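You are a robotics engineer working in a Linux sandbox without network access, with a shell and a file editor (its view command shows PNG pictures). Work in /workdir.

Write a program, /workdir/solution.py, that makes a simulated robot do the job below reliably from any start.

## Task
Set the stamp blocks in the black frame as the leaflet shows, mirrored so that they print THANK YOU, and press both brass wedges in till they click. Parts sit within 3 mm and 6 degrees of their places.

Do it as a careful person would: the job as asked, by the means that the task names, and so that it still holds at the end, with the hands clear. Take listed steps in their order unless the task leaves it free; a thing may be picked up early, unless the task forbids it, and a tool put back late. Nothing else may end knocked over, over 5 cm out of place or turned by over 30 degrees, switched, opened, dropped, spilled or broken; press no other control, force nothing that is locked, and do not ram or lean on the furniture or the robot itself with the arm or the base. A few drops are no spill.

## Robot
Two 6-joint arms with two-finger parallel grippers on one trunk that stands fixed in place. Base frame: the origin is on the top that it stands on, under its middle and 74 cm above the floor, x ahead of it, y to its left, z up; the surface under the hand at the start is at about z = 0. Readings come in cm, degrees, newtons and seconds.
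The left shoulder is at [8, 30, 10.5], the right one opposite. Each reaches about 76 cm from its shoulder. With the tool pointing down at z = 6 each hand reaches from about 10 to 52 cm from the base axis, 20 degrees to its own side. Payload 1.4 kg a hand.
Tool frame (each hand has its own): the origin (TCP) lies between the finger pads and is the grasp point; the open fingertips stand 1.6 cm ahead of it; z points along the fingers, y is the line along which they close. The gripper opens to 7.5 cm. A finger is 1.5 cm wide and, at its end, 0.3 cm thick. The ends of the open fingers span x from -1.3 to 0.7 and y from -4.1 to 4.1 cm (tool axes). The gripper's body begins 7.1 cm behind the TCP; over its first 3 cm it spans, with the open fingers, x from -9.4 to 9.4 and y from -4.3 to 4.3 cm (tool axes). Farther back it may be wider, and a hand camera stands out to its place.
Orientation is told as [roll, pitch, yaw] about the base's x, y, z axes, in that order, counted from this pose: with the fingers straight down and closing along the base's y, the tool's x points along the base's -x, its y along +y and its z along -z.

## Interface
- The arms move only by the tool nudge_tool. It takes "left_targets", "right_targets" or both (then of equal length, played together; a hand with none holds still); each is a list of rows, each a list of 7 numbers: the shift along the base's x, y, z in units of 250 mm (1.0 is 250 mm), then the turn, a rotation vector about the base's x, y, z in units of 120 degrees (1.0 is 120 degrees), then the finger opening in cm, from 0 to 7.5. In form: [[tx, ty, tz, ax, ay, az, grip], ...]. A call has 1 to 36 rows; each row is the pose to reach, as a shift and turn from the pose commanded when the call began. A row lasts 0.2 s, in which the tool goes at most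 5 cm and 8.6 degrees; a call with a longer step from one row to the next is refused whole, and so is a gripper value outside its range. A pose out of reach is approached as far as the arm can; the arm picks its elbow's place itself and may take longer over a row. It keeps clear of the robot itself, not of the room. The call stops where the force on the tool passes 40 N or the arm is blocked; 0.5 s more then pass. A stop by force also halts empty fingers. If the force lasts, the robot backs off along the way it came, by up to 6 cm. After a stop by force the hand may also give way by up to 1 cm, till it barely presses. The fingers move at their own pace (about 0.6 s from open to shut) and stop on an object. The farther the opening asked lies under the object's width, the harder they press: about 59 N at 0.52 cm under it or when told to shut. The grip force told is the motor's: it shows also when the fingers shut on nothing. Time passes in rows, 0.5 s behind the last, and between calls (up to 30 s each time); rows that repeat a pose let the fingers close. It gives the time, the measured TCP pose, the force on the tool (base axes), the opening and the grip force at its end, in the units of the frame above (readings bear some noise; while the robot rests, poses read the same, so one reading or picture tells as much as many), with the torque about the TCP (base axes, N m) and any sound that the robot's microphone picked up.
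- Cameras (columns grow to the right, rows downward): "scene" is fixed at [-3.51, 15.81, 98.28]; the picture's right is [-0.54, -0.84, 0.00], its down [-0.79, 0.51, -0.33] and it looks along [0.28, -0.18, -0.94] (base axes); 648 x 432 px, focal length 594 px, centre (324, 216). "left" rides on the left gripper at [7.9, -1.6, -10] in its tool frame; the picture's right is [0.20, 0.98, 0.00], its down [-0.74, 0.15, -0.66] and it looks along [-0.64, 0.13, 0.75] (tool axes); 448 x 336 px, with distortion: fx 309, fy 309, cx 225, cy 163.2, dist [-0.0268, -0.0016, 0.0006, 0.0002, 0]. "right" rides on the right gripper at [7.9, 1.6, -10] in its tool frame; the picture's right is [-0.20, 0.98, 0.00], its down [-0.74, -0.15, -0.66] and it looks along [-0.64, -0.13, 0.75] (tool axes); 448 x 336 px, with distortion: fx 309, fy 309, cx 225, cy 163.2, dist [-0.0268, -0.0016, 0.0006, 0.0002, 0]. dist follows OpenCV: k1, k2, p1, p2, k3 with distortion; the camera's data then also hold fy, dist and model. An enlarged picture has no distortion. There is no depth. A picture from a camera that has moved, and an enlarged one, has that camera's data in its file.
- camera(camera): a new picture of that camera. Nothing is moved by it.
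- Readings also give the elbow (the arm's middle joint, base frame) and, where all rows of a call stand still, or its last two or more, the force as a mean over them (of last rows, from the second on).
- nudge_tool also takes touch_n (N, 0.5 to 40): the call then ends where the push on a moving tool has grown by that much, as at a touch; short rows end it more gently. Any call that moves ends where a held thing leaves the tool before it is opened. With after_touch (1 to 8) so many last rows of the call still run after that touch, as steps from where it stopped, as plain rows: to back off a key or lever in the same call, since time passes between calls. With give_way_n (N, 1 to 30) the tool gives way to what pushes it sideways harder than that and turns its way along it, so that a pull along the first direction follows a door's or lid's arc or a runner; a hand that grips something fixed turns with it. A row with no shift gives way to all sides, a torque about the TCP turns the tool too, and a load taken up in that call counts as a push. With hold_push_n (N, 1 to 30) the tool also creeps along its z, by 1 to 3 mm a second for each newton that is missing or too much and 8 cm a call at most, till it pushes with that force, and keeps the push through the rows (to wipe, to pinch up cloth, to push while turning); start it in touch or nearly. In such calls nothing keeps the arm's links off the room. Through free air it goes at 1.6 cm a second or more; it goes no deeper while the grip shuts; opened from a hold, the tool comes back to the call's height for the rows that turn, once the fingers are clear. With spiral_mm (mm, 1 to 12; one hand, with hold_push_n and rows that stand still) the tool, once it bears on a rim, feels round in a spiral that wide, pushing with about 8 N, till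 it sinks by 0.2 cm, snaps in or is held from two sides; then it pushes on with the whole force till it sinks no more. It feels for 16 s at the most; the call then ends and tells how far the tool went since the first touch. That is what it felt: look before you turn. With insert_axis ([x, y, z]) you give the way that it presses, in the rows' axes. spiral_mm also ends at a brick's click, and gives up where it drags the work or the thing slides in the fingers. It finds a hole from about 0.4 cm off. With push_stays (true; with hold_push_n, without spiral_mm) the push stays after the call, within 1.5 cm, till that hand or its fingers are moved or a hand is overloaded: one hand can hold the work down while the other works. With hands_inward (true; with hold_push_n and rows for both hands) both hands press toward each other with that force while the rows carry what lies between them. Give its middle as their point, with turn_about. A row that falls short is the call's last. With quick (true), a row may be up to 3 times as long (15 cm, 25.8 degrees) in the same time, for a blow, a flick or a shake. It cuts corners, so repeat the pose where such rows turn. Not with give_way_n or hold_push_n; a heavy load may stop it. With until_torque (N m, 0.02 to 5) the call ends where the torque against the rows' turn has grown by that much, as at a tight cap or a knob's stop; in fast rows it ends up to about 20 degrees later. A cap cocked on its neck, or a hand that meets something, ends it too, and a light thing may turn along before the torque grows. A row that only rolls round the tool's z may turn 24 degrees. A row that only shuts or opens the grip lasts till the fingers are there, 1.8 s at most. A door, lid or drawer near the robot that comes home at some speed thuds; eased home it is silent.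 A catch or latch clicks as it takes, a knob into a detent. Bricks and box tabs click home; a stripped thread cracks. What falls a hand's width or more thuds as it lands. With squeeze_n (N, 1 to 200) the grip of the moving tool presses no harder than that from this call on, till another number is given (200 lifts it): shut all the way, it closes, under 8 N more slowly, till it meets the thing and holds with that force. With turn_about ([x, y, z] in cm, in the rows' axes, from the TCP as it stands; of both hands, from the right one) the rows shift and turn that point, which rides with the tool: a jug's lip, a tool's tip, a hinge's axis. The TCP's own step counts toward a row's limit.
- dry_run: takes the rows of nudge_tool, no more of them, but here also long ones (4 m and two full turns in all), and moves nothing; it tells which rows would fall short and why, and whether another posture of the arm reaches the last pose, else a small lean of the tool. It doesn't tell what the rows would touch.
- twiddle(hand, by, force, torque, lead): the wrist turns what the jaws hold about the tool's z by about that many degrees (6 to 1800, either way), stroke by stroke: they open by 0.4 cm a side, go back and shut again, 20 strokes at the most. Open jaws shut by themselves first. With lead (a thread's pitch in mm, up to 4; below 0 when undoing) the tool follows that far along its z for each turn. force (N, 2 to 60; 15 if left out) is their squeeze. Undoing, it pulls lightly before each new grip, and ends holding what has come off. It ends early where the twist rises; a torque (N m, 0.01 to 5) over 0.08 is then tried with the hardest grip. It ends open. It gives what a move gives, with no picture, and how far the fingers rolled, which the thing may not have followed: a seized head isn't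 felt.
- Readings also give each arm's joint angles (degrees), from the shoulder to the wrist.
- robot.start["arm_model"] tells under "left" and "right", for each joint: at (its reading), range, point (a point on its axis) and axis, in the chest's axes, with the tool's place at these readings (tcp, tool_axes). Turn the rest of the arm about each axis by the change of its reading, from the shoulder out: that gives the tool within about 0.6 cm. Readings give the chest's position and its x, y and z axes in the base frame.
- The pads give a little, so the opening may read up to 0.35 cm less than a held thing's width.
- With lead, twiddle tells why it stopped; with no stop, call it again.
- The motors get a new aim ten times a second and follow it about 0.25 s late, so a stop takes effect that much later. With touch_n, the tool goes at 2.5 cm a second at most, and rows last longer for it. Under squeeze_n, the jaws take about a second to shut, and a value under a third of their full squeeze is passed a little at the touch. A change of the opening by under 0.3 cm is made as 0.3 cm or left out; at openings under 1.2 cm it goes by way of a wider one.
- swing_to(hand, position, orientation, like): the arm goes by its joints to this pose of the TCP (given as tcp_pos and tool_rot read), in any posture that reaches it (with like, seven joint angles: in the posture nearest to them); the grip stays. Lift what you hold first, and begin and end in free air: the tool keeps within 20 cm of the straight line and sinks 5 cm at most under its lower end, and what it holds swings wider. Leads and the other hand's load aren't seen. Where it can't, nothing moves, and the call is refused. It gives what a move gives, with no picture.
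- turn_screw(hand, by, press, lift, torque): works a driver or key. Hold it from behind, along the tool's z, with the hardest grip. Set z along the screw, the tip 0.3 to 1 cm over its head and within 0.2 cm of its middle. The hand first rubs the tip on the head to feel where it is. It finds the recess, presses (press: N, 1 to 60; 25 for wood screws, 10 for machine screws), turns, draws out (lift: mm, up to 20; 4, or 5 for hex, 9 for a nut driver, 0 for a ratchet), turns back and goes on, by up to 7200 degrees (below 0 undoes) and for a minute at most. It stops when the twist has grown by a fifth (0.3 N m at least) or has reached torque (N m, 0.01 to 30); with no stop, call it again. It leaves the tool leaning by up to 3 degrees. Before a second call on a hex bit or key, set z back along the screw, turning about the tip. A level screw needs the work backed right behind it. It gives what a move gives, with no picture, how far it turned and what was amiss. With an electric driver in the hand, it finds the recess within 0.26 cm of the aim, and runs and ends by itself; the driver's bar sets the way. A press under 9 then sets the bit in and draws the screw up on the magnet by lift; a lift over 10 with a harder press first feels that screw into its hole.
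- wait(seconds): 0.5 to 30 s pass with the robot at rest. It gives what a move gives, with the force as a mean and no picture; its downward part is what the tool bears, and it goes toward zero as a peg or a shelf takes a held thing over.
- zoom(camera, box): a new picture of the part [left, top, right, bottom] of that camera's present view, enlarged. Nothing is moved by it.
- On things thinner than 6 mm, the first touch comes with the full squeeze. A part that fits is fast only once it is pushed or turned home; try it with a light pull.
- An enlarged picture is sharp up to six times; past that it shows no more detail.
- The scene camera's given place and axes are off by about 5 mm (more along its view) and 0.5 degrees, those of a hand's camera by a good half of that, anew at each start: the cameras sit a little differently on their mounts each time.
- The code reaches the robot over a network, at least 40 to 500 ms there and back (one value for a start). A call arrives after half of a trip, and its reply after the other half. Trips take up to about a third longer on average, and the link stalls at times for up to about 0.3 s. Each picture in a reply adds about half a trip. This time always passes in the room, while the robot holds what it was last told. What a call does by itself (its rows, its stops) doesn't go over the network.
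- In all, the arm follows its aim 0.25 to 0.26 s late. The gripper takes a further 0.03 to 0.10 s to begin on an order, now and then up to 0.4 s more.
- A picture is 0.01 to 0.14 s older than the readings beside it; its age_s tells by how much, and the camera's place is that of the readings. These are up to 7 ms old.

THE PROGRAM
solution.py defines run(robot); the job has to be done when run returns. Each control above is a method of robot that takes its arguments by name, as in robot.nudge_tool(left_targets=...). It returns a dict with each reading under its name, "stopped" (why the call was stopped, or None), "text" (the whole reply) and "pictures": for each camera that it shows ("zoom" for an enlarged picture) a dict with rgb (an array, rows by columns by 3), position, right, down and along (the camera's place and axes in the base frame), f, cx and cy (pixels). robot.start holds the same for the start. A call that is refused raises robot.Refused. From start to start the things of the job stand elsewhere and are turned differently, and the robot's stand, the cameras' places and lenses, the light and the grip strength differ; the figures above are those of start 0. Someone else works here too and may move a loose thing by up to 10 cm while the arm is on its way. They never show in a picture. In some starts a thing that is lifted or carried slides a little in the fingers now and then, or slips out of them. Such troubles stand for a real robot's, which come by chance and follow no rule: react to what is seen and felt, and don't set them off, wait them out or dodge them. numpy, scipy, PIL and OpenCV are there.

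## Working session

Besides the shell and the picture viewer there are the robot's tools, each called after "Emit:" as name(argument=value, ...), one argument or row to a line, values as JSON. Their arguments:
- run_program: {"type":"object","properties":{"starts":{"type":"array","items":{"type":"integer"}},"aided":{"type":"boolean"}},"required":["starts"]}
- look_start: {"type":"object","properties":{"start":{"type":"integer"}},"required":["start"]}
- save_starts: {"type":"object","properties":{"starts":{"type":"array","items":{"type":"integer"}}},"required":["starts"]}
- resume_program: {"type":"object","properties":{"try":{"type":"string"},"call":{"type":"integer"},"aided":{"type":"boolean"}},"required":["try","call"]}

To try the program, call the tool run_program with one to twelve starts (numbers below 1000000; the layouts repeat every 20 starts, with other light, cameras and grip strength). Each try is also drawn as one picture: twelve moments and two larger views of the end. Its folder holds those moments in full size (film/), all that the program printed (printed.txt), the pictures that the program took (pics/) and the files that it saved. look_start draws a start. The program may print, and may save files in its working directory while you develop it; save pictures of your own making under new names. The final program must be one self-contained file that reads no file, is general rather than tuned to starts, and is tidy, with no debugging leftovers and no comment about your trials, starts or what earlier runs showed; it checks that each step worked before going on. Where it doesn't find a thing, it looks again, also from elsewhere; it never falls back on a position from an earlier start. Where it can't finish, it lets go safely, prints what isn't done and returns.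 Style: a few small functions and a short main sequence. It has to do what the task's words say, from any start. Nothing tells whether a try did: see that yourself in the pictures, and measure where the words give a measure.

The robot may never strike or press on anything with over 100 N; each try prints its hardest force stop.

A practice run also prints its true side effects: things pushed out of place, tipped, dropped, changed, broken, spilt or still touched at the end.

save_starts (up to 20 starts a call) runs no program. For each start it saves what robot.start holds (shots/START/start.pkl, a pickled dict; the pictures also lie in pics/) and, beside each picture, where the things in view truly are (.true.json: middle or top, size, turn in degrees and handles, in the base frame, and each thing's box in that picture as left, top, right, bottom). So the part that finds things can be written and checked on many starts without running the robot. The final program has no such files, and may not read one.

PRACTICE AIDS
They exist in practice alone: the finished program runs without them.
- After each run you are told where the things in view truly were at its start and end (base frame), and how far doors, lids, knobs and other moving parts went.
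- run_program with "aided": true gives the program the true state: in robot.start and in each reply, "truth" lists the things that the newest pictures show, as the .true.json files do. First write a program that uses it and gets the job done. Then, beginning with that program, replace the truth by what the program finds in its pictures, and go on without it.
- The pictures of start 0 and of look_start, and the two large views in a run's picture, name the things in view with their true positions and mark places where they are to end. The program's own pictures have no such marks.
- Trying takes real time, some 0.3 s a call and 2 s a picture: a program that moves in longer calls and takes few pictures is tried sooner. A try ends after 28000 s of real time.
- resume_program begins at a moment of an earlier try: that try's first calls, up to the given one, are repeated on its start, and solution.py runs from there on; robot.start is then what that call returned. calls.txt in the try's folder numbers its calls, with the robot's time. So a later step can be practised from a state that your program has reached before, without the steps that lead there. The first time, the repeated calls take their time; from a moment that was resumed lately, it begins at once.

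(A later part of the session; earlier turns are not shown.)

View /workdir/runs/025_start59/film.png

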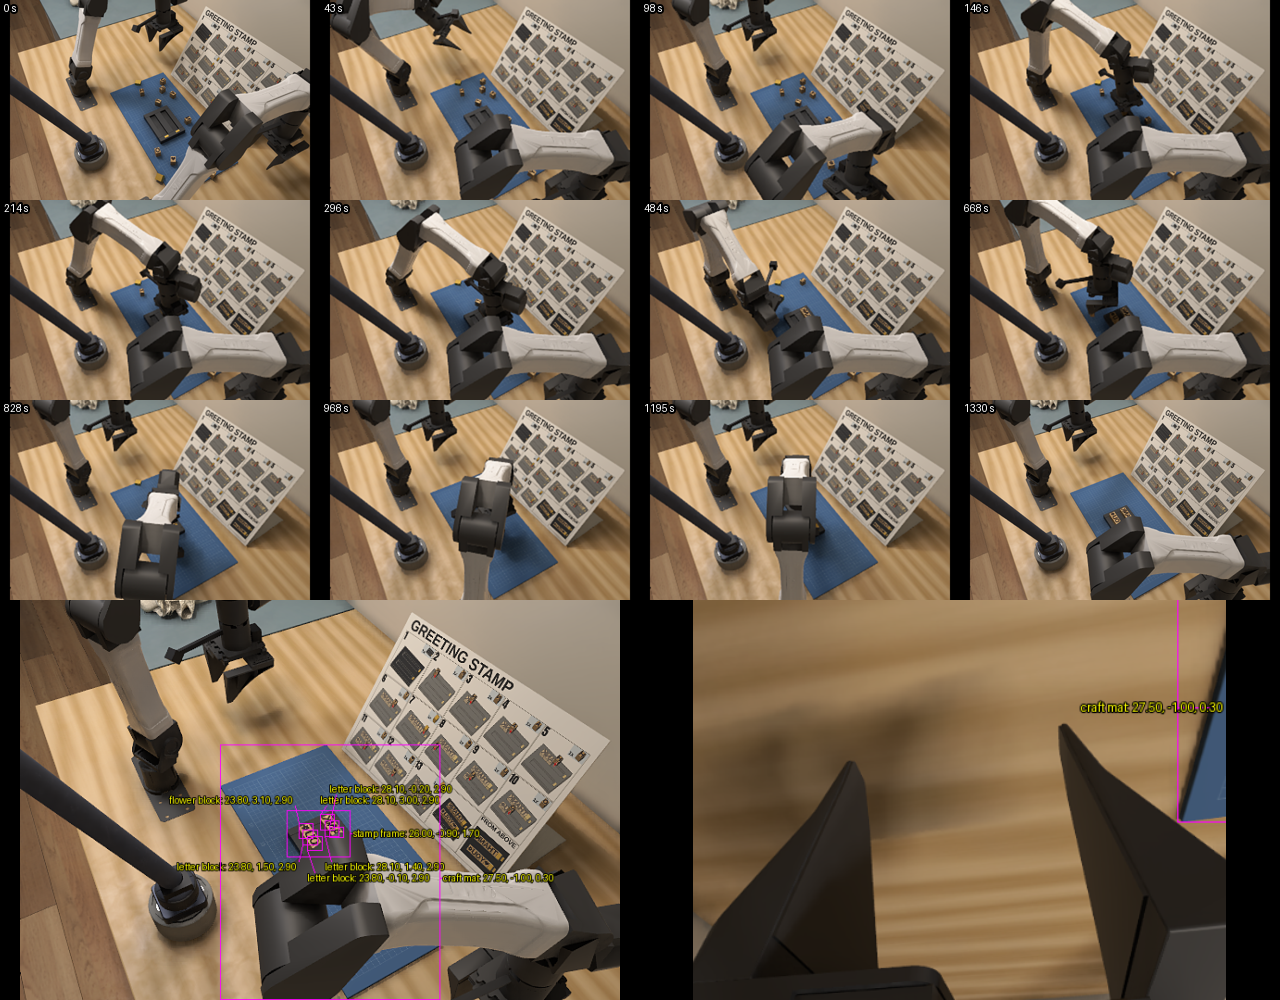

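```bash
cd /workdir && grep -n "snap\|pop\|heard" runs/025_start59/dbg.txt; grep "check .* wedge" runs/02[45]*/dbg.txt | cut -c1-140; sed -n 170,330p runs/025_start59/dbg.txt | grep -v "measure\|grip\|take\|reach" | cut -c1-160
```

```text
196: 286   544    TEXT heard: snap
runs/024_start20/dbg.txt: 219   431    check True wedge TRUE err [ 0.04  0.1  -0.15] yaw -90/-90.0 tilt 0/0
runs/024_start20/dbg.txt: 451   945    check True wedge TRUE err [ 0.06  0.08 -0.15] yaw -90/-90.0 tilt 0/0
runs/024_start21/dbg.txt: 262   480    check True wedge TRUE err [ 0.04  0.04 -0.15] yaw -90/-90.0 tilt 0/0
runs/024_start21/dbg.txt: 445   835    check True wedge TRUE err [-0.07  0.06 -0.15] yaw -90/-89.0 tilt 0/0
runs/024_start24/dbg.txt: 368   837    check True wedge TRUE err [ 0.05  0.24 -0.15] yaw -90/-90.0 tilt 0/0
runs/024_start24/dbg.txt: 583  1313    check True wedge TRUE err [ 0.03 -0.04 -0.15] yaw -90/-89.0 tilt 0/0
runs/024_start25/dbg.txt: 272   557    check True wedge TRUE err [-0.06  0.08 -0.15] yaw -90/-90.0 tilt 0/0
runs/024_start25/dbg.txt: 476  1001    check True wedge TRUE err [-0.05  0.12 -0.15] yaw -90/-90.0 tilt 0/0
runs/024_start27/dbg.txt: 234   438    check True wedge TRUE err [ 0.05  0.17 -0.15] yaw -90/-90.0 tilt 0/0
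runs/024_start27/dbg.txt: 457   853    check True wedge TRUE err [-0.04  0.09 -0.15] yaw -90/-91.0 tilt 0/0
runs/024_start28/dbg.txt: 247   426    check True wedge TRUE err [ 0.03  0.05 -0.15] yaw -90/-90.0 tilt 0/0
runs/024_start28/dbg.txt: 457   825    check True wedge TRUE err [ 0.05  0.13 -0.15] yaw -90/-90.0 tilt 0/0
runs/024_start29/dbg.txt: 338   644    check True wedge TRUE err [-0.05  0.06 -0.15] yaw -90/-90.0 tilt 0/0
runs/024_start29/dbg.txt: 510   959    check True wedge TRUE err [-0.09  0.11 -0.15] yaw -90/-90.0 tilt 0/0
runs/024_start32/dbg.txt: 326   642    check True wedge TRUE err [ 0.03  0.25 -0.15] yaw -90/-91.0 tilt 0/0
runs/024_start32/dbg.txt: 572  1161    check True wedge TRUE err [-0.12  0.19 -0.15] yaw -90/-91.0 tilt 0/0
runs/024_start42/dbg.txt: 312   599    check True wedge TRUE err [-0.06  0.17 -0.15] yaw -90/-90.0 tilt 0/0
runs/024_start42/dbg.txt: 500   977    check True wedge TRUE err [ 0.01  0.11 -0.15] yaw -90/-91.0 tilt 0/0
runs/024_start62/dbg.txt: 343   783    check True wedge TRUE err [ 0.04  0.05 -0.15] yaw -90/-91.0 tilt 0/0
runs/024_start62/dbg.txt: 560  1294    check True wedge TRUE err [-0.04  0.18 -0.15] yaw -90/-91.0 tilt 0/0
runs/024_start66/dbg.txt: 315   620    check True wedge TRUE err [ 0.06  0.15 -0.15] yaw -90/-90.0 tilt 0/0
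runs/024_start66/dbg.txt: 574  1198    check True wedge TRUE err [-0.04  0.19 -0.15] yaw -90/-90.0 tilt 0/0
runs/024_start86/dbg.txt: 285   518    check True wedge TRUE err [ 0.04  0.22 -0.15] yaw -90/-90.0 tilt 0/0
runs/024_start86/dbg.txt: 512  1000    check True wedge TRUE err [-0.08  0.09 -0.15] yaw -90/-91.0 tilt 0/0
runs/025_start106/dbg.txt: 285   498    check True wedge TRUE err [ 0.04  0.06 -0.15] yaw -90/-90.0 tilt 0/0
runs/025_start106/dbg.txt: 543  1047    check True wedge TRUE err [-0.1   0.09 -0.15] yaw -90/-90.0 tilt 0/0
runs/025_start23/dbg.txt: 256   474    check True wedge TRUE err [-0.04  0.05 -0.15] yaw -90/-90.0 tilt 0/0
runs/025_start23/dbg.txt: 462   871    check True wedge TRUE err [ 0.03  0.09 -0.15] yaw -90/-90.0 tilt 0/0
runs/025_start34/dbg.txt: 263   469    check True wedge TRUE err [-0.08  0.12 -0.15] yaw -90/-91.0 tilt 0/0
runs/025_start34/dbg.txt: 444   804    check True wedge TRUE err [-0.    0.11 -0.15] yaw -90/-90.0 tilt 0/0
runs/025_start45/dbg.txt: 256   518    check True wedge TRUE err [-0.06  0.05 -0.15] yaw -90/-91.0 tilt 0/0
runs/025_start45/dbg.txt: 467   921    check True wedge TRUE err [-0.03  0.02 -0.15] yaw -90/-92.0 tilt 0/0
runs/025_start50/dbg.txt: 315   733    check True wedge TRUE err [ 0.07  0.07 -0.15] yaw -90/-90.0 tilt 0/0
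runs/025_start50/dbg.txt: 503  1180    check True wedge TRUE err [ 0.06  0.15 -0.15] yaw -90/-90.0 tilt 0/0
runs/025_start51/dbg.txt: 263   586    check True wedge TRUE err [ 0.05  0.17 -0.15] yaw -90/-89.0 tilt 0/0
runs/025_start51/dbg.txt: 475  1061    check True wedge TRUE err [ 0.07  0.1  -0.15] yaw -90/-90.0 tilt 0/0
runs/025_start53/dbg.txt: 289   548    check True wedge TRUE err [ 0.04  0.02 -0.15] yaw -90/-90.0 tilt 0/0
runs/025_start53/dbg.txt: 477   908    check True wedge TRUE err [-0.06  0.04 -0.15] yaw -90/-90.0 tilt 0/0
runs/025_start55/dbg.txt: 252   575    check True wedge TRUE err [ 0.04  0.15 -0.15] yaw -90/-90.0 tilt 0/0
runs/025_start55/dbg.txt: 422   980    check True wedge TRUE err [-0.01  0.12 -0.15] yaw -90/-90.0 tilt 0/0
runs/025_start56/dbg.txt: 355   748    check True wedge TRUE err [ 0.03  0.21 -0.15] yaw -90/-90.0 tilt 0/0
runs/025_start56/dbg.txt: 549  1118    check True wedge TRUE err [ 0.01  0.12 -0.15] yaw -90/-90.0 tilt 0/0
runs/025_start57/dbg.txt: 232   429    check True wedge TRUE err [-0.04  0.1  -0.15] yaw -90/-90.0 tilt 0/0
runs/025_start57/dbg.txt: 443   828    check True wedge TRUE err [-0.04  0.16 -0.15] yaw -90/-91.0 tilt 0/0
runs/025_start58/dbg.txt: 237   446    check True wedge TRUE err [ 0.03  0.24 -0.15] yaw -90/-90.0 tilt 0/0
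runs/025_start58/dbg.txt: 431   827    check True wedge TRUE err [-0.15  0.08 -0.15] yaw -91/-91.0 tilt 0/0
runs/025_start59/dbg.txt: 279   534    check True wedge TRUE err [ 0.04  0.14 -0.15] yaw -90/-91.0 tilt 0/0
runs/025_start59/dbg.txt: 485   936    check True wedge TRUE err [ 0.08  0.05 -0.05] yaw -90/-90.0 tilt 0/180
 253   484     see_load True change [-0.    0.18  0.11 -0.24 -0.11  0.13] err [ 0.03  0.02 -0.07] yaw -60/-60.0 tilt 1/1
 259   492    examine wedge [24.57 11.17  1.75] up[0. 0. 1.] ev[8.86 7.73 6.33 6.23]
 269   517    place slot
 269   517    insert right lean 30
 271   519     frame sup 3.76 sh 0.69 [-0.    0.    0.02] err [-0.01 -0.01  0.  ] yaw -90/-90.0 tilt 0/0
 272   519     see_load True change [ 0.11  0.08 -0.01  0.1   0.78 -0.14] err [-0.09  0.04  0.06] yaw -90/-90.0 tilt 1/2
 273   523      at [ 0.53  0.07  2.98  7.72 -0.24  0.14] F [-0.8  1.   0.9] 8 
 274   524      at [ 0.6   0.21  1.53  7.74 -0.38 -0.35] F [ 0.1 -0.8  1. ] 3 
 275   530     at [ 0.18 -0.08 -0.02  0.06 -0.6   0.16] F [ 0.3 -1.4  1.3] 27 
 276   531     at [ 0.03 -0.06  0.11  0.14 -0.4   0.28] F [ 1.4 -1.3 -2.1] 3 
 277   532     tip [0.04 0.1  0.64] F [-0.5  1.3  0.5] 1 
 279   534    check True wedge TRUE err [ 0.04  0.14 -0.15] yaw -90/-91.0 tilt 0/0
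 279   534  ==== lock wedge cpu 95
 279   534   press
 281   537    frame sup 3.65 sh 0.78 [ 0.02  0.04 -0.15] err [0.   0.04 0.  ] yaw -90/-90.0 tilt 0/0
 282   539    tip [0.48 0.04 4.32] F [ 1.2 -0.9 -1.7] 1 
 283   540     tip [0.51 0.01 1.97] F [-0.1  0.5  0.6] 5 
 284   542    tip [ 0.55 -0.05  1.26] F [-2.9  1.3  4.7] 4 
 285   543    tip [ 0.47 -0.26  1.05] F [-1.6  1.5 16.4] 5 
 286   544    TEXT heard: snap
 286   544    tip [ 0.44 -0.16  0.87] F [ 0.6 -0.4 21.2] 3 
 288   548  ==== advance flower cpu 96
 288   548    examine flower [ 25.52 -18.99   1.8 ] up[-0. -0.  1.] ev[2.29 2.26 0.   0.  ]
 296   557    place slot
 296   557    insert right lean 0
 298   560     frame sup 2.06 sh 0.39 [-0.03 -0.04  0.15] err [-0.03 -0.01  0.  ] yaw -90/-90.0 tilt 0/0
 299   560     see_load True change [ 0.07  0.04 -0.03  0.09  0.34 -0.  ] err [-0.03  0.03  0.04] yaw -90/90.0 tilt 0/0
 300   564      at [ 0.42  0.24  2.98  8.19 -0.01  0.02] F [ 0.2 -0.4  0.1] 8 
 301   565      at [ 0.32  0.24  1.72  8.04  0.45 -0.05] F [-4.2  2.   2.3] 3 
 302   570     at [ 0.54  0.04 -0.06 -0.04 -0.27  0.29] F [ 1.6 -1.9 -0.2] 23 
 303   572     at [-0.09  0.09 -0.01  0.1   0.01 -0.07] F [ 4.6  0.8 -0.8] 5 
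 304   573     at [ 0.17  0.12  0.02  0.23 -0.54 -0.22] F [0.2 0.1 0. ] 3 
 305   574     tip [0.13 0.16 0.18] F [-0.8  0.2 -0.1] 1 
 307   576    check True flower TRUE err [-0.09  0.14  0.  ] yaw -90/90.0 tilt 0/0
 307   576  ==== advance U cpu 98
 307   576    examine U [36.39 16.71  1.8 ] up[-0. -0.  1.] ev[2.97 0.74 0.   0.  ]
 316   594    place slot
 316   594    insert left lean -0
 318   596     frame sup 1.79 sh 0.57 [-0.02  0.05 -0.16] err [-0.05  0.05  0.  ] yaw -90/-90.0 tilt 0/0
 319   596     see_load True change [-0.08  0.16 -0.18 -0.26  0.86  0.1 ] err [ 0.01 -0.06  0.05] yaw -90/-90.0 tilt 1/0
 320   600      at [0.44 0.28 2.88 8.07 0.4  0.3 ] F [0.4 0.5 0.1] 8 
 321   601      at [ 0.47  0.32  1.62  8.16 -0.2   0.09] F [1.4 0.3 1.6] 3 
 322   606     at [ 0.48  0.26  0.06  0.71 -0.14  0.25] F [-0.8 -0.1  0.5] 22 
 323   608     at [-0.1   0.29  0.06  0.81 -0.1  -0.05] F [-1.1 -1.2 -1. ] 5 
 324   609     at [ 0.16  0.29  0.06  0.77 -0.67 -0.14] F [-0.6 -0.6 -0.7] 3 
 325   610     tip [ 0.03  0.14 -0.02] F [ 1.4  0.8 -0.7] 1 
 327   612    check True U TRUE err [0.01 0.09 0.  ] yaw -90/-90.0 tilt 0/0
 327   612  ==== advance O cpu 101
 327   612    examine O? [18.82 -9.92  1.8 ] up[-0.  0.  1.] ev[2.22 2.16 0.   0.  ]
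 339   639    place (array([18.84,  8.83,  1.8 ]), array([0., 0., 1.]), 'lean 0')
 339   639    put_down
 343   651     see_load True change [ 0.18  0.06  0.13  0.24 -0.88 -0.05] err [-0.04  0.04  0.12] yaw -30/-30.0 tilt 1/1
 349   659    examine O [18.86  8.57  1.8 ] up[-0.  0.  1.] ev[8.52 6.97 0.   0.  ]
 358   676    place slot
 358   676    insert left lean -0
 360   680     frame sup 1.79 sh 0.47 [-0.   -0.01 -0.03] err [-0.05  0.04  0.  ] yaw -90/-90.0 tilt 0/0
 361   680     see_load True change [-0.07  0.15 -0.12 -0.29  0.18  0.11] err [ 0.02 -0.    0.11] yaw -90/-90.0 tilt 1/0
 362   683      at [ 0.44  0.28  2.93  7.72 -0.03  0.02] F [ 2.1  1.5 -0.5] 8 
 363   684      at [ 0.47  0.26  1.65  8.2  -0.17 -0.09] F [-0.7  0.3  0.3] 3 
 364   689     at [ 0.45  0.21  0.08  0.28 -0.09  0.04] F [-0.8 -0.7  2.7] 22 
 365   691     at [-0.15  0.27  0.13  0.64  0.05 -0.06] F [3.1 0.3 0.6] 5 
 366   692     at [ 0.08  0.26  0.11  0.51 -0.51 -0.08] F [-0.1 -0.8 -0.6] 3 
 367   693     tip [0.   0.11 0.09] F [-1.4 -0.8 -0.9] 1 
 369   695    check True O TRUE err [0.   0.07 0.  ] yaw -90/-91.0 tilt 0/0
 369   695  ==== advance Y cpu 109
 369   695    examine Y [ 29.37 -24.53   1.8 ] up[-0. -0.  1.] ev[ 1.85 -0.34  0.    0.  ]
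 378   716    place (array([18.84,  8.83,  1.8 ]), array([0., 0., 1.]), 'lean 0')
 378   716    put_down
 381   725     see_load True change [ 0.21  0.06  0.13  0.16 -1.05 -0.2 ] err [0.04 0.03 0.02] yaw -119/-119.0 tilt 1/0
 387   733    examine Y [18.91  8.66  1.8 ] up[-0. -0.  1.] ev[7.72 1.84 0.   0.  ]
 396   754    place slot
 396   754    insert left lean -0
 398   756     frame sup 2.85 sh 0.37 [ 0.    0.02 -0.02] err [-0.05  0.06  0.  ] yaw -90/-90.0 tilt 0/0
 399   756     see_load True change [ 0.11  0.16 -0.03 -0.05  0.98  0.12] err [ 0.   -0.05  0.04] yaw -90/-91.0 tilt 1/0
 400   760      at [0.49 0.28 2.89 8.14 0.04 0.12] F [-3.3 -1.2 -0.7] 8 
 401   761      at [ 0.55  0.28  1.64  8.06 -0.08 -0.16] F [4.2 1.9 1. ] 3 
 402   766     at [ 0.57  0.24  0.05  0.4  -0.22  0.03] F [4.9 1.9 1.7] 22 
 403   768     at [-0.16  0.24  0.11  0.6   0.21 -0.15] F [ 3.9  1.  -0.6] 5 
 404   769     at [ 0.22  0.26  0.19  0.63 -0.54 -0.14] F [-1.  -1.4 -0.2] 3 
 405   770     tip [0.34 0.12 0.29] F [-0.2  0.1 -0.3] 1 
 407   772    check True Y TRUE err [0.   0.18 0.  ] yaw -90/-89.0 tilt 0/0
 407   772  ==== advance heart cpu 117
 407   772    examine heart [ 21.44 -15.05   1.8 ] up[ 0. -0.  1.] ev[3.03 2.05 0.   0.  ]
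 416   790    place (array([ 32.65, -13.29,   1.8 ]), array([0., 0., 1.]), 'lean -0')
 416   790    put_down
 419   798     see_load True change [ 0.03  0.05 -0.02 -0.02  0.95 -0.1 ] err [ 0.03 -0.01  0.02] yaw -150/-150.0 tilt 1/0
 425   806    examine heart [ 32.48 -13.53   1.81] up[-0. -0.  1.] ev[7.44 4.73 0.   0.  ]
 433   820    place slot
 433   820    insert right lean 30
 435   824     frame sup 2.60 sh 0.57 [ 0.01 -0.02  0.19] err [-0.04  0.04  0.  ] yaw -90/-90.0 tilt 0/0
 436   824     see_load True change [ 0.02  0.05 -0.03  0.36  0.3  -0.14] err [-0.04 -0.03  0.09] yaw -90/-90.0 tilt 0/1
 437   827      at [ 0.46  0.21  2.97  7.77 -0.14 -0.01] F [-0.   0.5  0. ] 8 
 438   828      at [ 0.45  0.29  1.58  8.01 -0.03 -0.08] F [0.1 0.6 0.8] 3 
 439   833     at [ 0.6   0.02 -0.06  0.06 -0.26  0.17] F [ 0.2 -1.3 -0.1] 22 
 440   835     at [-0.1   0.1  -0.   -0.21  0.13  0.07] F [ 4.5 -0.3 -0.1] 6 
 441   836     at [ 0.03  0.1  -0.07 -0.29 -0.06 -0.41] F [-0.3 -0.   0.9] 3 
 442   837     tip [0.13 0.17 0.36] F [0.3 0.2 0. ] 1 
 444   839    check True heart TRUE err [ 0.01 -0.06  0.  ] yaw -90/-90.0 tilt 0/0
 444   839  ==== advance wedge cpu 125
 444   839    examine wedge [27.9  21.62  1.25] up[ 1. -0. -0.] ev[1.84 1.21 0.17 1.18]
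```

```bash
cd /workdir && grep -n "measure.* wedge" runs/025_start59/dbg.txt | cut -c1-200; cat dev/src/d_parts.py
```

```text
2:   6     8   measure new m 2.82 sh 1.00 wedge [27.9  21.62  1.25] up[ 1. -0. -0.] ev[1.84 1.21 0.17 1.18] err [ 0.15 -0.03 -0.05] yaw 126/143.0 tilt 90/90
11:  19    19   measure new m 0.62 sh 1.00 wedge? [ 51.53 -10.77   0.99] up[-0. -1.  0.] ev[0.6  0.13 0.46 0.29] err [17.38 -6.21 -0.91] yaw -14/89.0 tilt 90/0
13:  27    34   measure new m 1.98 sh 1.00 wedge? [ 15.22 -17.44   1.32] up[ 0.9 -0.4  0.3] ev[1.35 1.13 0.94 0.89] err [0.01 0.1  0.22] yaw 179/180.0 tilt 73/73
17:  37    51   measure known m 0.61 sh 1.00 wedge? [51.61 -9.03  0.65] up[1. 0. 0.] ev[ 0.12 -0.02 -0.1  -0.29] err [17.44 -4.48 -1.25] yaw -101/89.0 tilt 90/0
25:  55    80   measure known m 2.93 sh 1.00 wedge [ 15.32 -17.53   1.33] up[ 0.8 -0.5  0.3] ev[3.03 2.11 1.62 1.7 ] err [0.11 0.02 0.23] yaw -177/180.0 tilt 74/73
151: 219   390     measure known m 2.35 sh 1.00 wedge [ 15.02 -17.52   1.34] up[ 0.8 -0.5  0.3] ev[4.15 3.26 2.74 2.85] err [-0.18  0.02  0.24] yaw -178/180.0 tilt 73/73
153: 223   406     measure known m 2.68 sh 1.00 wedge [ 15.13 -17.5    1.32] up[ 0.9 -0.5  0.3] ev[5.58 4.52 3.94 4.09] err [-0.08  0.04  0.22] yaw -177/180.0 tilt 75/73
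160: 241   444     measure known m 2.86 sh 1.00 wedge [26.41 10.77  1.6 ] up[-0. -1.  0.] ev[6.77 5.6  5.06 5.13] err [ 0.06 -0.09 -0.  ] yaw 91/89.0 tilt 90/90
164: 244   456     measure known m 2.77 sh 1.00 wedge [26.41 10.83  1.58] up[ 0. -1.  0.] ev[7.87 6.73 5.75 5.69] err [ 0.06 -0.03 -0.02] yaw 90/89.0 tilt 90/90
171: 259   492     measure known m 2.64 sh 1.00 wedge [24.57 11.17  1.75] up[0. 0. 1.] ev[8.86 7.73 6.33 6.23] err [ 0.02 -0.01 -0.05] yaw -59/-59.0 tilt 0/0
175: 264   509     measure known m 3.23 sh 1.00 wedge [24.55 11.15  1.75] up[0. 0. 1.] ev[10.53  8.66  6.99  7.43] err [-0.01 -0.03 -0.05] yaw -61/-59.0 tilt 0/0
331: 448   852     measure known m 3.34 sh 1.00 wedge [27.86 21.64  1.25] up[ 1.  0. -0.] ev[3.48 2.3  1.73 2.59] err [ 0.12 -0.01 -0.05] yaw -141/144.0 tilt 90/90
338: 462   880     measure known m 3.43 sh 1.00 wedge [32.82 14.69  1.25] up[ 1.  0. -0.] ev[5.25 3.45 3.35 4.05] err [ 0.13  0.09 -0.05] yaw -116/157.0 tilt 90/90
342: 467   899     measure known m 2.34 sh 1.00 wedge [32.73 14.61  1.25] up[ 1.  0. -0.] ev[6.   4.39 4.21 5.03] err [ 0.04  0.   -0.05] yaw -173/157.0 tilt 90/90
# ---------------------------------------------------------------- shapes and their edges

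class Shape:
    """Short pieces of a thing's rounded edges, from rows of (start, end, one face's normal, the other's)."""

    def __init__(self, half, radius, edges):
        self.half, self.radius = np.array(half), radius
        self.corners = lattice(*[(-1, 1)] * 3) * self.half
        pieces = []
        for start, end, first, second in edges:
            length = norm(end - start) - .3
            count = max(0, int(np.ceil(length / .55)))
            tangent, inward = unit(end - start), -(first + second) / (1 + first @ second)
            pieces += [(start + tangent * (.15 + length * (k + .5) / count) + radius * inward,
                        tangent * length / count / 2, first, second) for k in range(count)]
        self.middles, self.halves, self.first, self.second = np.swapaxes(pieces, 0, 1)

    def edges(self, frames, eye):
        """Middles, half lengths and weights of the pieces as this eye sees them; hidden ones weigh nothing."""
        toward = unit(carried(inv(frames), eye[None]) - self.middles)
        facing = np.stack([(toward * self.first).sum(-1), (toward * self.second).sum(-1)])
        ridge, rim = unit(self.first + self.second), unit(np.cross(self.halves, toward))
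        outward = np.where(facing.min(0)[..., None] > 0, ridge, rim * np.sign((rim * ridge).sum(-1, keepdims=True)))
        weights = np.where(facing.min(0) > 0, (facing.min(0) * 3).clip(0, .6), facing.max(0) > 0)
        return (carried(frames, self.middles + self.radius * outward),
                self.halves @ np.swapaxes(frames[..., :3, :3], -1, -2),
                weights * norm(np.cross(self.halves, toward), axis=-1))


def loop(points, normal):
    """The edges round a face whose corners are given counterclockwise."""
    return [(start, end, normal, unit(np.cross(end - start, normal)))
            for start, end in zip(points, np.roll(points, -1, 0))]


def rectangle(x, y, z, half_x, half_y):
    return np.array([(x + half_x * a, y + half_y * b, z) for a, b in ((1, 1), (-1, 1), (-1, -1), (1, -1))])


def prism(side, half_y):
    """The edges of a solid with this outline in x and z."""
    outline = np.array([(x, 0, z) for x, z in side])
    front, back = loop(outline - half_y * Y, -Y), loop(outline[::-1] + half_y * Y, Y)
    ribs = [(edge[0], edge[0] + 2 * half_y * Y, edge[3], before[3]) for edge, before in zip(front, front[-1:] + front)]
    return front + back + ribs


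CHANNEL, CHANNEL_Y = np.array([4.75, 1.065]), (2.15, -2.15)
BLOCK = Shape((.8, 1, 1.2), .09, prism([(.8, -1.2), (.8, 1.2), (-.8, 1.2), (-.8, -1.2)], 1))
WEDGE = Shape((.65, .99, 1.15), .05,
              prism([(.5, -1.15), (.65, -.99), (.65, 1.15), (-.65, 1.15), (-.65, -.48), (-.32, -1.15)], .99))
FRAME = Shape((6.27, 4.77, 1), .05, prism([(6.27, -1), (6.27, 1), (-6.27, 1), (-6.27, -1)], 4.77)
              + [edge for y in CHANNEL_Y
                 for outline in (rectangle(0, y, 1, *CHANNEL)[::-1], rectangle(5.5, y, 1.13, .35, .7))
                 for edge in loop(outline, Z)])
FLIPS = np.array([turn(X, 0), turn(Z, 180), turn(X, 180), turn(Y, 180)])
RIM = 80
RESTS = np.array([turn(X, 0), turn(Y, 90), turn(X, 90)])


def edge_steps(view, points, halves, reach):
    """How sharply the picture changes across edge pieces, from 0 to 1, at offsets up to reach."""
    pixels = view.pixels(points)
    along = view.pixels(points + halves) - pixels
    normals = unit(along) @ [[0, 1], [-1, 0]]
    scale = view.focal / norm(points - view.eye, axis=1).mean()
    offsets = np.arange(-int(reach * scale + 10), int(reach * scale + 11))
    spots = (pixels[:, None, None] + normals[:, None, None] * offsets[:, None, None]
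             + along[:, None, None] * np.linspace(-1, 1, 13)[:, None])
    slopes = ndimage.gaussian_filter1d(sample(view.tones, spots).mean(2), 1.3, axis=1, order=1)
    steps = norm(slopes - ndimage.median_filter(slopes, (1, 17, 1), mode='mirror'), axis=-1)
    steps *= (1 - sample(view.on_mat, spots[:, :, 6])) * sample(view.free, spots).min(2)
    return normals, offsets / scale, steps / (steps + 3 * np.median(steps) + .004)


def fit(view, shape, start, spread, reach=.25, hiders=()):
    """The pose near start, within its covariance, that lays the shape's edges on the picture's.

    Also gives how far the picture bears it out (above zero if at all), and its share that is in view.
    """
    found, firmness = start, inv(spread)
    for window in np.geomspace(reach, .035, 6):
        points, halves, weights = shape.edges(found, view.eye)
        shown = ((weights > 0) & view.shows(points + halves) & view.shows(points - halves)
                 & ~hidden(points, view.eye, hiders))
        share = weights[shown].sum() / weights.sum()
        if shown.sum() < 6:
            return start, -1, share
        points, halves, weights = points[shown], halves[shown], weights[shown]
        normals, offsets, steps = edge_steps(view, points, halves, 2 * window)
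        peaks = (steps[:, 1:-1] >= steps[:, :-2]) & (steps[:, 1:-1] > steps[:, 2:])
        merits = peaks * steps[:, 1:-1] * np.exp(-(offsets[1:-1] / (window + .02)) ** 2 / 2)
        rows, best = np.arange(len(points)), merits.argmax(1)
        before, peak, after = (steps[rows, best + k] for k in range(3))
        fraction = (after - before) / 2 / np.maximum(2 * peak - before - after, 1e-6)
        errors = offsets[best + 1] + fraction * (offsets[1] - offsets[0])
        pulls = unit(np.cross(halves, points - view.eye))
        pulls *= np.sign(((view.pixels(points + .01 * pulls) - view.pixels(points)) * normals).sum(1))[:, None]
        slopes = np.c_[pulls, np.radians(np.cross(points - found[:3, 3], pulls))]
        trust, step = weights * merits.max(1) ** 2 / .015 ** 2, np.zeros(6)
        for _ in range(3):
            robust = trust / (1 + ((errors - slopes @ step) / (window / 2)) ** 2)
            step = np.linalg.solve(slopes.T * robust @ slopes + firmness,
                                   slopes.T @ (robust * errors) - firmness @ between(start, found))
        found = stepped(found, step)
    return found, weights @ (merits.max(1) - .5), share


def hidden(points, eye, boxes):
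    """Which points lie behind one of the boxes, or nearly so."""
    out = np.zeros(len(points), bool)
    for frame, half in boxes:
        start, ends = carried(inv(frame), eye[None]), carried(inv(frame), points)
        cuts = (np.array([-1, 1])[:, None, None] * half - start) / (ends - start + 1e-9)
        out |= cuts.min(0).max(1) < cuts.max(0).min(1).clip(None, .995)
    return out


def edge_maps(view, scale):
    """For twelve directions, how well each pixel of the picture, shrunk by scale, fits an edge."""
    shrunk = [cv2.resize(image, None, fx=scale, fy=scale, interpolation=cv2.INTER_AREA)
              for image in (view.tones, view.on_mat, view.free * np.float32(1))]
    sharp = cv2.GaussianBlur(shrunk[0], (0, 0), .6) - .7 * cv2.GaussianBlur(shrunk[0], (0, 0), 3)
    gx, gy = (cv2.Sobel(sharp, cv2.CV_32F, *order) / 8 for order in ((1, 0), (0, 1)))
    xx, xy, yy = ((a * b).sum(-1) for a, b in ((gx, gx), (gx, gy), (gy, gy)))
    size, angle = np.sqrt(xx + yy), np.arctan2(2 * xy, xx - yy) / 2
    free = cv2.erode(shrunk[2], np.ones((3, 3))) > .9
    size = size / (size + 2 * np.median(size) + .006) * (1 - shrunk[1]) * free
    maps = np.array([(size * (np.cos(angle - way) ** 12 - .1) - .15) * free
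                     for way in np.radians(np.arange(0, 180, 15, dtype=np.float32))])
    maps = ndimage.gaussian_filter(ndimage.maximum_filter(maps, (1, 2, 2)), (0, .6, .6))
    return np.pad(maps, ((0, 0), (RIM, RIM), (RIM, RIM)))


def guesses(view, maps, scale, shape, turns, place, reach):
    """The three best poses, by the picture's edges, within reach of a place and turned as one of turns."""
    span = int(reach * scale * view.focal / norm(place - view.eye))
    frames = pose(place) @ turns
    points, halves, weights = shape.edges(frames, view.eye)
    pixels = view.pixels(points)
    along = view.pixels(points + halves) - pixels
    ways = np.round(np.degrees(np.arctan2(along[..., 0], -along[..., 1])) / 15).astype(int) % 12
    corners = np.clip(np.round(pixels * scale).astype(int) + RIM - span, 0, np.array(maps.shape[:0:-1]) - 2 * span - 1)
    windows = np.lib.stride_tricks.sliding_window_view(maps, (2 * span + 1,) * 2, (1, 2))
    scores = np.array([np.tensordot(w[w > 0], windows[way[w > 0], at[w > 0, 1], at[w > 0, 0]], 1)
                       for w, way, at in zip(weights, ways, corners)])
    merits, out = scores.max((1, 2)), []
    for _ in range(3):
        best = merits.argmax()
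        shift = (np.unravel_index(scores[best].argmax(), scores.shape[1:])[::-1] - np.array(span)) / scale
        out.append((merits[best], pose(view.ground(view.pixels(place) + shift, place[2]), turns[best, :3, :3])))
        merits[np.abs((turns[best] * turns)[:, :3, :3].sum(1)).min(1) > .95] = -99
    return out


# ---------------------------------------------------------------- the parts

ROWS = (('K', 'N', 'A', 'H', 'T', 'wedge'), ('flower', 'U', 'O', 'Y', 'heart', 'wedge'))
STROKES = {  # as they print, in tenths of a millimetre
    'K': [(-52, 77, -52, -77), (45, 77, -40, -10), (48, -77, -12, 5)],
    'N': [(-52, -77, -52, 77, -46, 77, 46, -77, 52, -77, 52, 77)],
    'A': [(-53, -77, 0, 77, 53, -77), (-30, -25, 30, -25)],
    'H': [(-50, 77, -50, -77), (50, 77, 50, -77), (-50, 0, 50, 0)],
    'T': [(-66, 66, 66, 66), (0, 66, 0, -77)],
    'U': [(-50, 77, -50, -25, -35, -55, 0, -65, 35, -55, 50, -25, 50, 77)],
    'O': [(0, 65, 30, 56, 49, 28, 53, 0, 49, -28, 30, -56,
           0, -65, -30, -56, -49, -28, -53, 0, -49, 28, -30, 56, 0, 65)],
    'Y': [(-52, 77, 0, -8, 52, 77), (0, -8, 0, -77)],
    'flower': [(50, 0, 22, 13, 25, 46, 0, 26, -25, 46, -22, 13,
                -50, 0, -22, -13, -25, -46, 0, -26, 25, -46, 22, -13, 50, 0)],
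    'heart': [(0, -42, -50, 25, -32, 47, 0, 25, 32, 47, 50, 25, 0, -42), (-28, 28, 0, -8, 28, 28)]}
NAMES = list(STROKES)
LABELLED = np.array([len(name) == 1 for name in NAMES])


def draw_signs():
    sheets = np.zeros((len(NAMES), 201, 201), np.float32)
    for sheet, strokes in zip(sheets, STROKES.values()):
        cv2.polylines(sheet, [np.int32(stroke).reshape(-1, 2) + 100 for stroke in strokes], False, 1, 28)
    sheets[:, np.abs(np.arange(201) - 100) > 77] = sheets[:, :, np.abs(np.arange(201) - 100) > 66] = 0
    return ndimage.gaussian_filter(sheets, (0, 4, 4))


SIGNS = draw_signs()


def sign_match(view, face, raised, hiders):
    """How much better each sign explains a face (x and y as the sign prints) than bare wood does.

    It is either the raised sign on a block's top or the small flat one on its side.
    """
    scale, relief, contrast, slides = (1, .2, .85, (-.06, 0, .06)) if raised else (.4, 0, .6, np.arange(-.3, .13, .06))
    spots = lattice(np.linspace(-.7, .7, 29), np.linspace(-.9, .9, 37)) * (1 if raised else 1.2)
    points = carried(face, np.c_[spots * scale, 0 * spots[:, 0]])
    toward = unit(carried(inv(face), view.eye[None])[0])
    shown = view.shows(points) & ~hidden(points + .1 * face[:3, 2], view.eye, hiders)
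    if toward[2] < .18 or shown.mean() < .4:
        return np.zeros(len(NAMES))
    shifts = lattice((-.06, 0, .06), slides, [0]) @ face[:3, :3].T
    grey = sample(view.grey, view.pixels(points[shown] + shifts[:, None]))
    dark = ((np.percentile(grey, 80, axis=1, keepdims=True) - grey) / contrast).clip(0, 1.1)
    sight_lines = spots[shown] + np.linspace(0, relief, 5)[:, None, None] * toward[:2] / toward[2]
    pixels = (sight_lines * 100 + 100).clip(0, 200).astype(int)
    expected = SIGNS[:, pixels[..., 1], pixels[..., 0]].max(1)
    expected -= expected.mean(1, keepdims=True)
    gains = (2 * dark @ expected.T / shown.sum() - expected.var(1)).max(0)
    return gains * 10 * shown.mean() * min(1, 3 * (toward[2] - .15))


class Part:
    """A block or a wedge, with the evidence for each way of flipping it (rows) and for each name."""

    def __init__(self, shape, frame):
        self.shape, self.pose, self.seated = shape, frame, False
        self.evidence = np.zeros((4, len(NAMES) if shape is BLOCK else 1))
        self.seen_from = np.zeros((0, 3))

    @property
    def place(self):
        return self.pose[:3, 3]

    @property
    def name(self):
        """Its name, or None while that is in doubt."""
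        if self.shape is WEDGE:
            return 'wedge'
        names = self.evidence.max(0)
        return NAMES[names.argmax()] if np.diff(np.sort(names)[-2:])[0] > .35 else None

    @property
    def twins(self):
        """The flips that make no difference."""
        return FLIPS[:2 if self.name == 'flower' else 1]

    @property
    def sure(self):
        """Whether its name and the way it faces are beyond doubt."""
        ways = self.evidence.max(1)
        return self.name is not None and ways[0] - ways[len(self.twins):].max() > .55

    def novelty(self, eyes):
        """How much a look from each of these points might add, from 0 to 1."""
        toward = unit(carried(inv(self.pose), eyes))
        telling = np.abs(toward[:, 1]).clip(0, .5) + np.abs(toward[:, 2]).clip(0, .5)
        return telling * norm(toward[:, None] - self.seen_from, axis=2).min(1, initial=1)

    def seen_at(self, view, found, hiders):
        """Takes a new pose, which may be flipped, and adds what the picture tells of signs or bevels."""
        turns = norm(between(self.pose, found @ FLIPS)[:, 3:], axis=1)
        found = found @ FLIPS[turns.argmin()]
        self.evidence *= turns.min() < 35
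        self.evidence += [self.match(view, frame, hiders) for frame in found @ FLIPS]
        best = self.evidence.max(1).argmax()
        self.pose, self.evidence = found @ FLIPS[best], self.evidence[np.arange(4) ^ best]
        self.seen_from = np.r_[self.seen_from, unit(carried(inv(found), view.eye[None]))] @ FLIPS[best, :3, :3]

    def shows_sign(self, view, frame, hiders):
        """How well a picture shows the part's own sign at this pose."""
        return self.match(view, frame, hiders)[self.evidence[0].argmax()] if self.shape is BLOCK and self.sure else 0

    def match(self, view, frame, hiders):
        if self.shape is WEDGE:
            return [fit(view, WEDGE, frame, np.diag([.1, .1, .1, 1, 1, 1]) ** 2, .1, hiders)[1]]
        return (sign_match(view, frame @ pose(1.2 * Z, np.diag([-1, 1, 1])), True, hiders)
                + sign_match(view, frame @ pose([0, -1, .585]) @ turn(X, 90), False, hiders) * LABELLED)


def resting_turns(room, place):
    """The ways a part may rest there: on each face, and near the mat's rim or the frame also leaning on these."""
    level = (turn(Z, np.arange(0, 180, 10))[:, None] @ RESTS).reshape(-1, 4, 4)
    local, leans = carried(inv(room.mat), place[None])[0, :2], [pose()]
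    for axis in np.flatnonzero((np.abs(np.abs(local) - MAT[:2] - .6) < 2) & (np.abs(local) < MAT[:2] + 2.6).all()):
        leans += list(turn(np.cross(Z, room.mat[:3, axis]) * np.sign(local[axis]), [13, 26]))
    if room.at_frame(place):
        leans += [turn(axis, angle) for axis in room.frame[:3, :2].T for angle in (-40, -20, 20, 40)]
    return (np.array(leans)[:, None] @ level).reshape(-1, 4, 4)


def unrest(room, shape, frame):
    """How far a part at this pose would be sunk into what is under it, or be off its support."""
    points = carried(frame, lattice(*[(-1, -.5, 0, .5, 1)] * 3) * (shape.half - .15))
    sunk = (room.height(points) - points[:, 2]).max()
    corners = carried(frame, shape.corners)
    feet = corners[corners[:, 2] < corners[:, 2].min() + .15]
    afloat = feet[:, 2].min() - room.height(feet.mean(0) + lattice(*[(-.15, .15)] * 2, [0])).max()
    return max(0, sunk, afloat - .15)


def settled(view, room, shape, found, hiders):
    """Fits a part again, now resting on what lies under it."""
    axes = found[:3, :3]
    up = axes[:, np.abs(axes[2]).argmax()] * np.sign(axes[2, np.abs(axes[2]).argmax()])
    level = up[2] > np.cos(np.radians(6))
    if level:
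        found = stepped(found, np.r_[0, 0, 0, np.degrees(np.cross(up, Z))])
    floors = np.r_[0, MAT[2] + (np.arange(0, 3.7, .2) if room.at_frame(found[:3, 3]) else 0)]
    rests = [pose(view.ground(view.pixels(found[:3, 3]), floor + np.abs(found[2, :3]) @ shape.half), found[:3, :3])
             for floor in floors]
    found = min(rests, key=lambda rest: apart(found, rest) + 4 * unrest(room, shape, rest))
    return fit(view, shape, found, np.diag([1, 1, .03] + [.3 if level else 4] * 2 + [10]) ** 2, .12, hiders)


def materials(view, frame, shape):
    """The shares of brass, of glare and of anything warm inside a shape's outline."""
    points = carried(frame, lattice(*[np.linspace(-.75, .75, 5)] * 3) * shape.half)
    red, green, blue = sample(view.shade, view.pixels(points[view.shows(points)])).T
    glare = (green > 5.25) & (red - green < .1)
    return np.sum([2 * green - red - blue > .3, glare, (red - blue > .29) | glare], 1) / max(len(red), 1)


def merit(view, shape, found, support, hiders):
    """How likely a fitted part is, by its edges, its colour, its sign and its leaning."""
    brass, glare, warm = materials(view, found, shape)
    signs = [Part(BLOCK, found).match(view, frame, hiders).max() for frame in found @ FLIPS] if shape is BLOCK else []
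    leaning = np.abs(found[2, :3]).max() < np.cos(np.radians(6))
    colour = 1.2 * min(1, brass + .8 * glare) - .25 if shape is WEDGE else -brass
    return support + .45 * max(signs + [0]) + colour - .4 * leaning - 4 * max(0, .4 - warm)


def find_part(view, room, place, hiders, known=None):
    """The likeliest part near a place, as (merit, share in view, shape, pose); a known one's pose is favoured."""
    scale = min(1, 18 * norm(place - view.eye) / view.focal)
    maps, turns, results = edge_maps(view, scale), resting_turns(room, place), []
    starts = [] if known is None else [(known.shape, known.pose)]
    for shape in (BLOCK, WEDGE):
        for _, guess in guesses(view, maps, scale, shape, turns, place, 1.3):
            brass, glare, _ = materials(view, guess, shape)
            if brass < .6 if shape is BLOCK else brass + glare > .1:
                starts += [(shape, start) for start in guess @ FLIPS[:4 if shape is WEDGE else 1]]
    for shape, start in starts:
        found = fit(view, shape, start, np.diag([1, 1, 1, 8, 8, 8]) ** 2, .25, hiders)[0]
        found, support, share = settled(view, room, shape, found, hiders)
        score = merit(view, shape, found, support, hiders) - unrest(room, shape, found)
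        if known:
            score += .4 * (shape is known.shape) + .3 * (start is known.pose and apart(start, found) < .6)
        results.append((score, share, shape, found))
    return max(results, key=lambda result: result[0], default=(0, 0, BLOCK, pose(place)))


def spots(view, room):
    """Places in a wide picture where a part seems to lie that isn't known yet."""
    maps, (_, warm, plain) = edge_maps(view, 1), view.colours()
    near_warm = cv2.dilate(warm.astype(np.uint8), np.ones((5, 5)))
    lines = ndimage.gaussian_filter((maps[:, RIM:-RIM, RIM:-RIM] - .1).clip(0) * near_warm, (0, 10, 10), truncate=2.5)
    corners = lines.sum(0) - np.abs(np.tensordot(np.exp(2j * np.pi * np.arange(12) / 12), lines, 1))
    peaks = np.argwhere((corners == ndimage.maximum_filter(corners, 21)) & (corners > .2))[:, ::-1]
    for low, high in zip(view.ground(peaks, 1.4), view.ground(peaks, 3)):
        fallen = room.lost_at is not None and room.at_frame(high)
        place = high if fallen and room.height(high[None])[0] > MAT[2] else low
        around = view.pixels(carried(pose(place) @ turn(Z, np.arange(0, 360, 15)), 2.8 * X[None]))
        printed = sample(np.float32(plain), around).sum() > .65 * sample(view.free, around).sum() and not fallen
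        if (norm(place - view.eye) > 40 or printed or not room.on_table(place)
                or hidden(place[None], view.eye, [(part.pose, part.shape.half + .5) for part in room.parts])):
            continue
        turns = resting_turns(room, place)
        score, guess = max((guesses(view, maps, 1, shape, turns, place, 1.3)[0] for shape in (BLOCK, WEDGE)),
                           key=lambda entry: entry[0])
        if score > 1.2 and materials(view, guess, BLOCK)[2] > .3:
            yield guess[:3, 3]
```

```bash
cd /workdir && ls runs/025_start59/d0006* runs/025_start59/d0448* runs/025_start59/d0462* runs/025_start59/d0467* runs/025_start59/d0456* runs/025_start59/d0476* runs/025_start59/d0485*; cat > /tmp/v.py <<'EOF'
import pickle,sys,cv2,numpy as np
def load(p):
    out=[]
    with open(p,'rb') as f:
        while True:
            try: out.append(pickle.load(f))
            except EOFError: return out
V=load('/workdir/runs/025_start59/views.pkl')
ims=[]
for v in V:
    if v['call'] in (6,448,456,462,467,476):
        im=cv2.imdecode(v['png'],1)[...,::-1]; print(v['call'],v['kind'],im.shape); ims.append(im)
cv2.imwrite('/workdir/pics/m.png',np.vstack([np.hstack(ims[:3]),np.hstack(ims[3:6])]))
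EOF
python3 /tmp/v.py
```

```text
runs/025_start59/d0006_m.jpg
runs/025_start59/d0448_m.jpg
runs/025_start59/d0456_load.jpg
runs/025_start59/d0462_m.jpg
runs/025_start59/d0467_m.jpg
runs/025_start59/d0476_load.jpg
runs/025_start59/d0485_check.jpg
6 find (333, 448, 3)
448 find (333, 448, 3)
456 load (333, 448, 3)
462 find (333, 448, 3)
467 find (333, 448, 3)
476 load (333, 448, 3)
```

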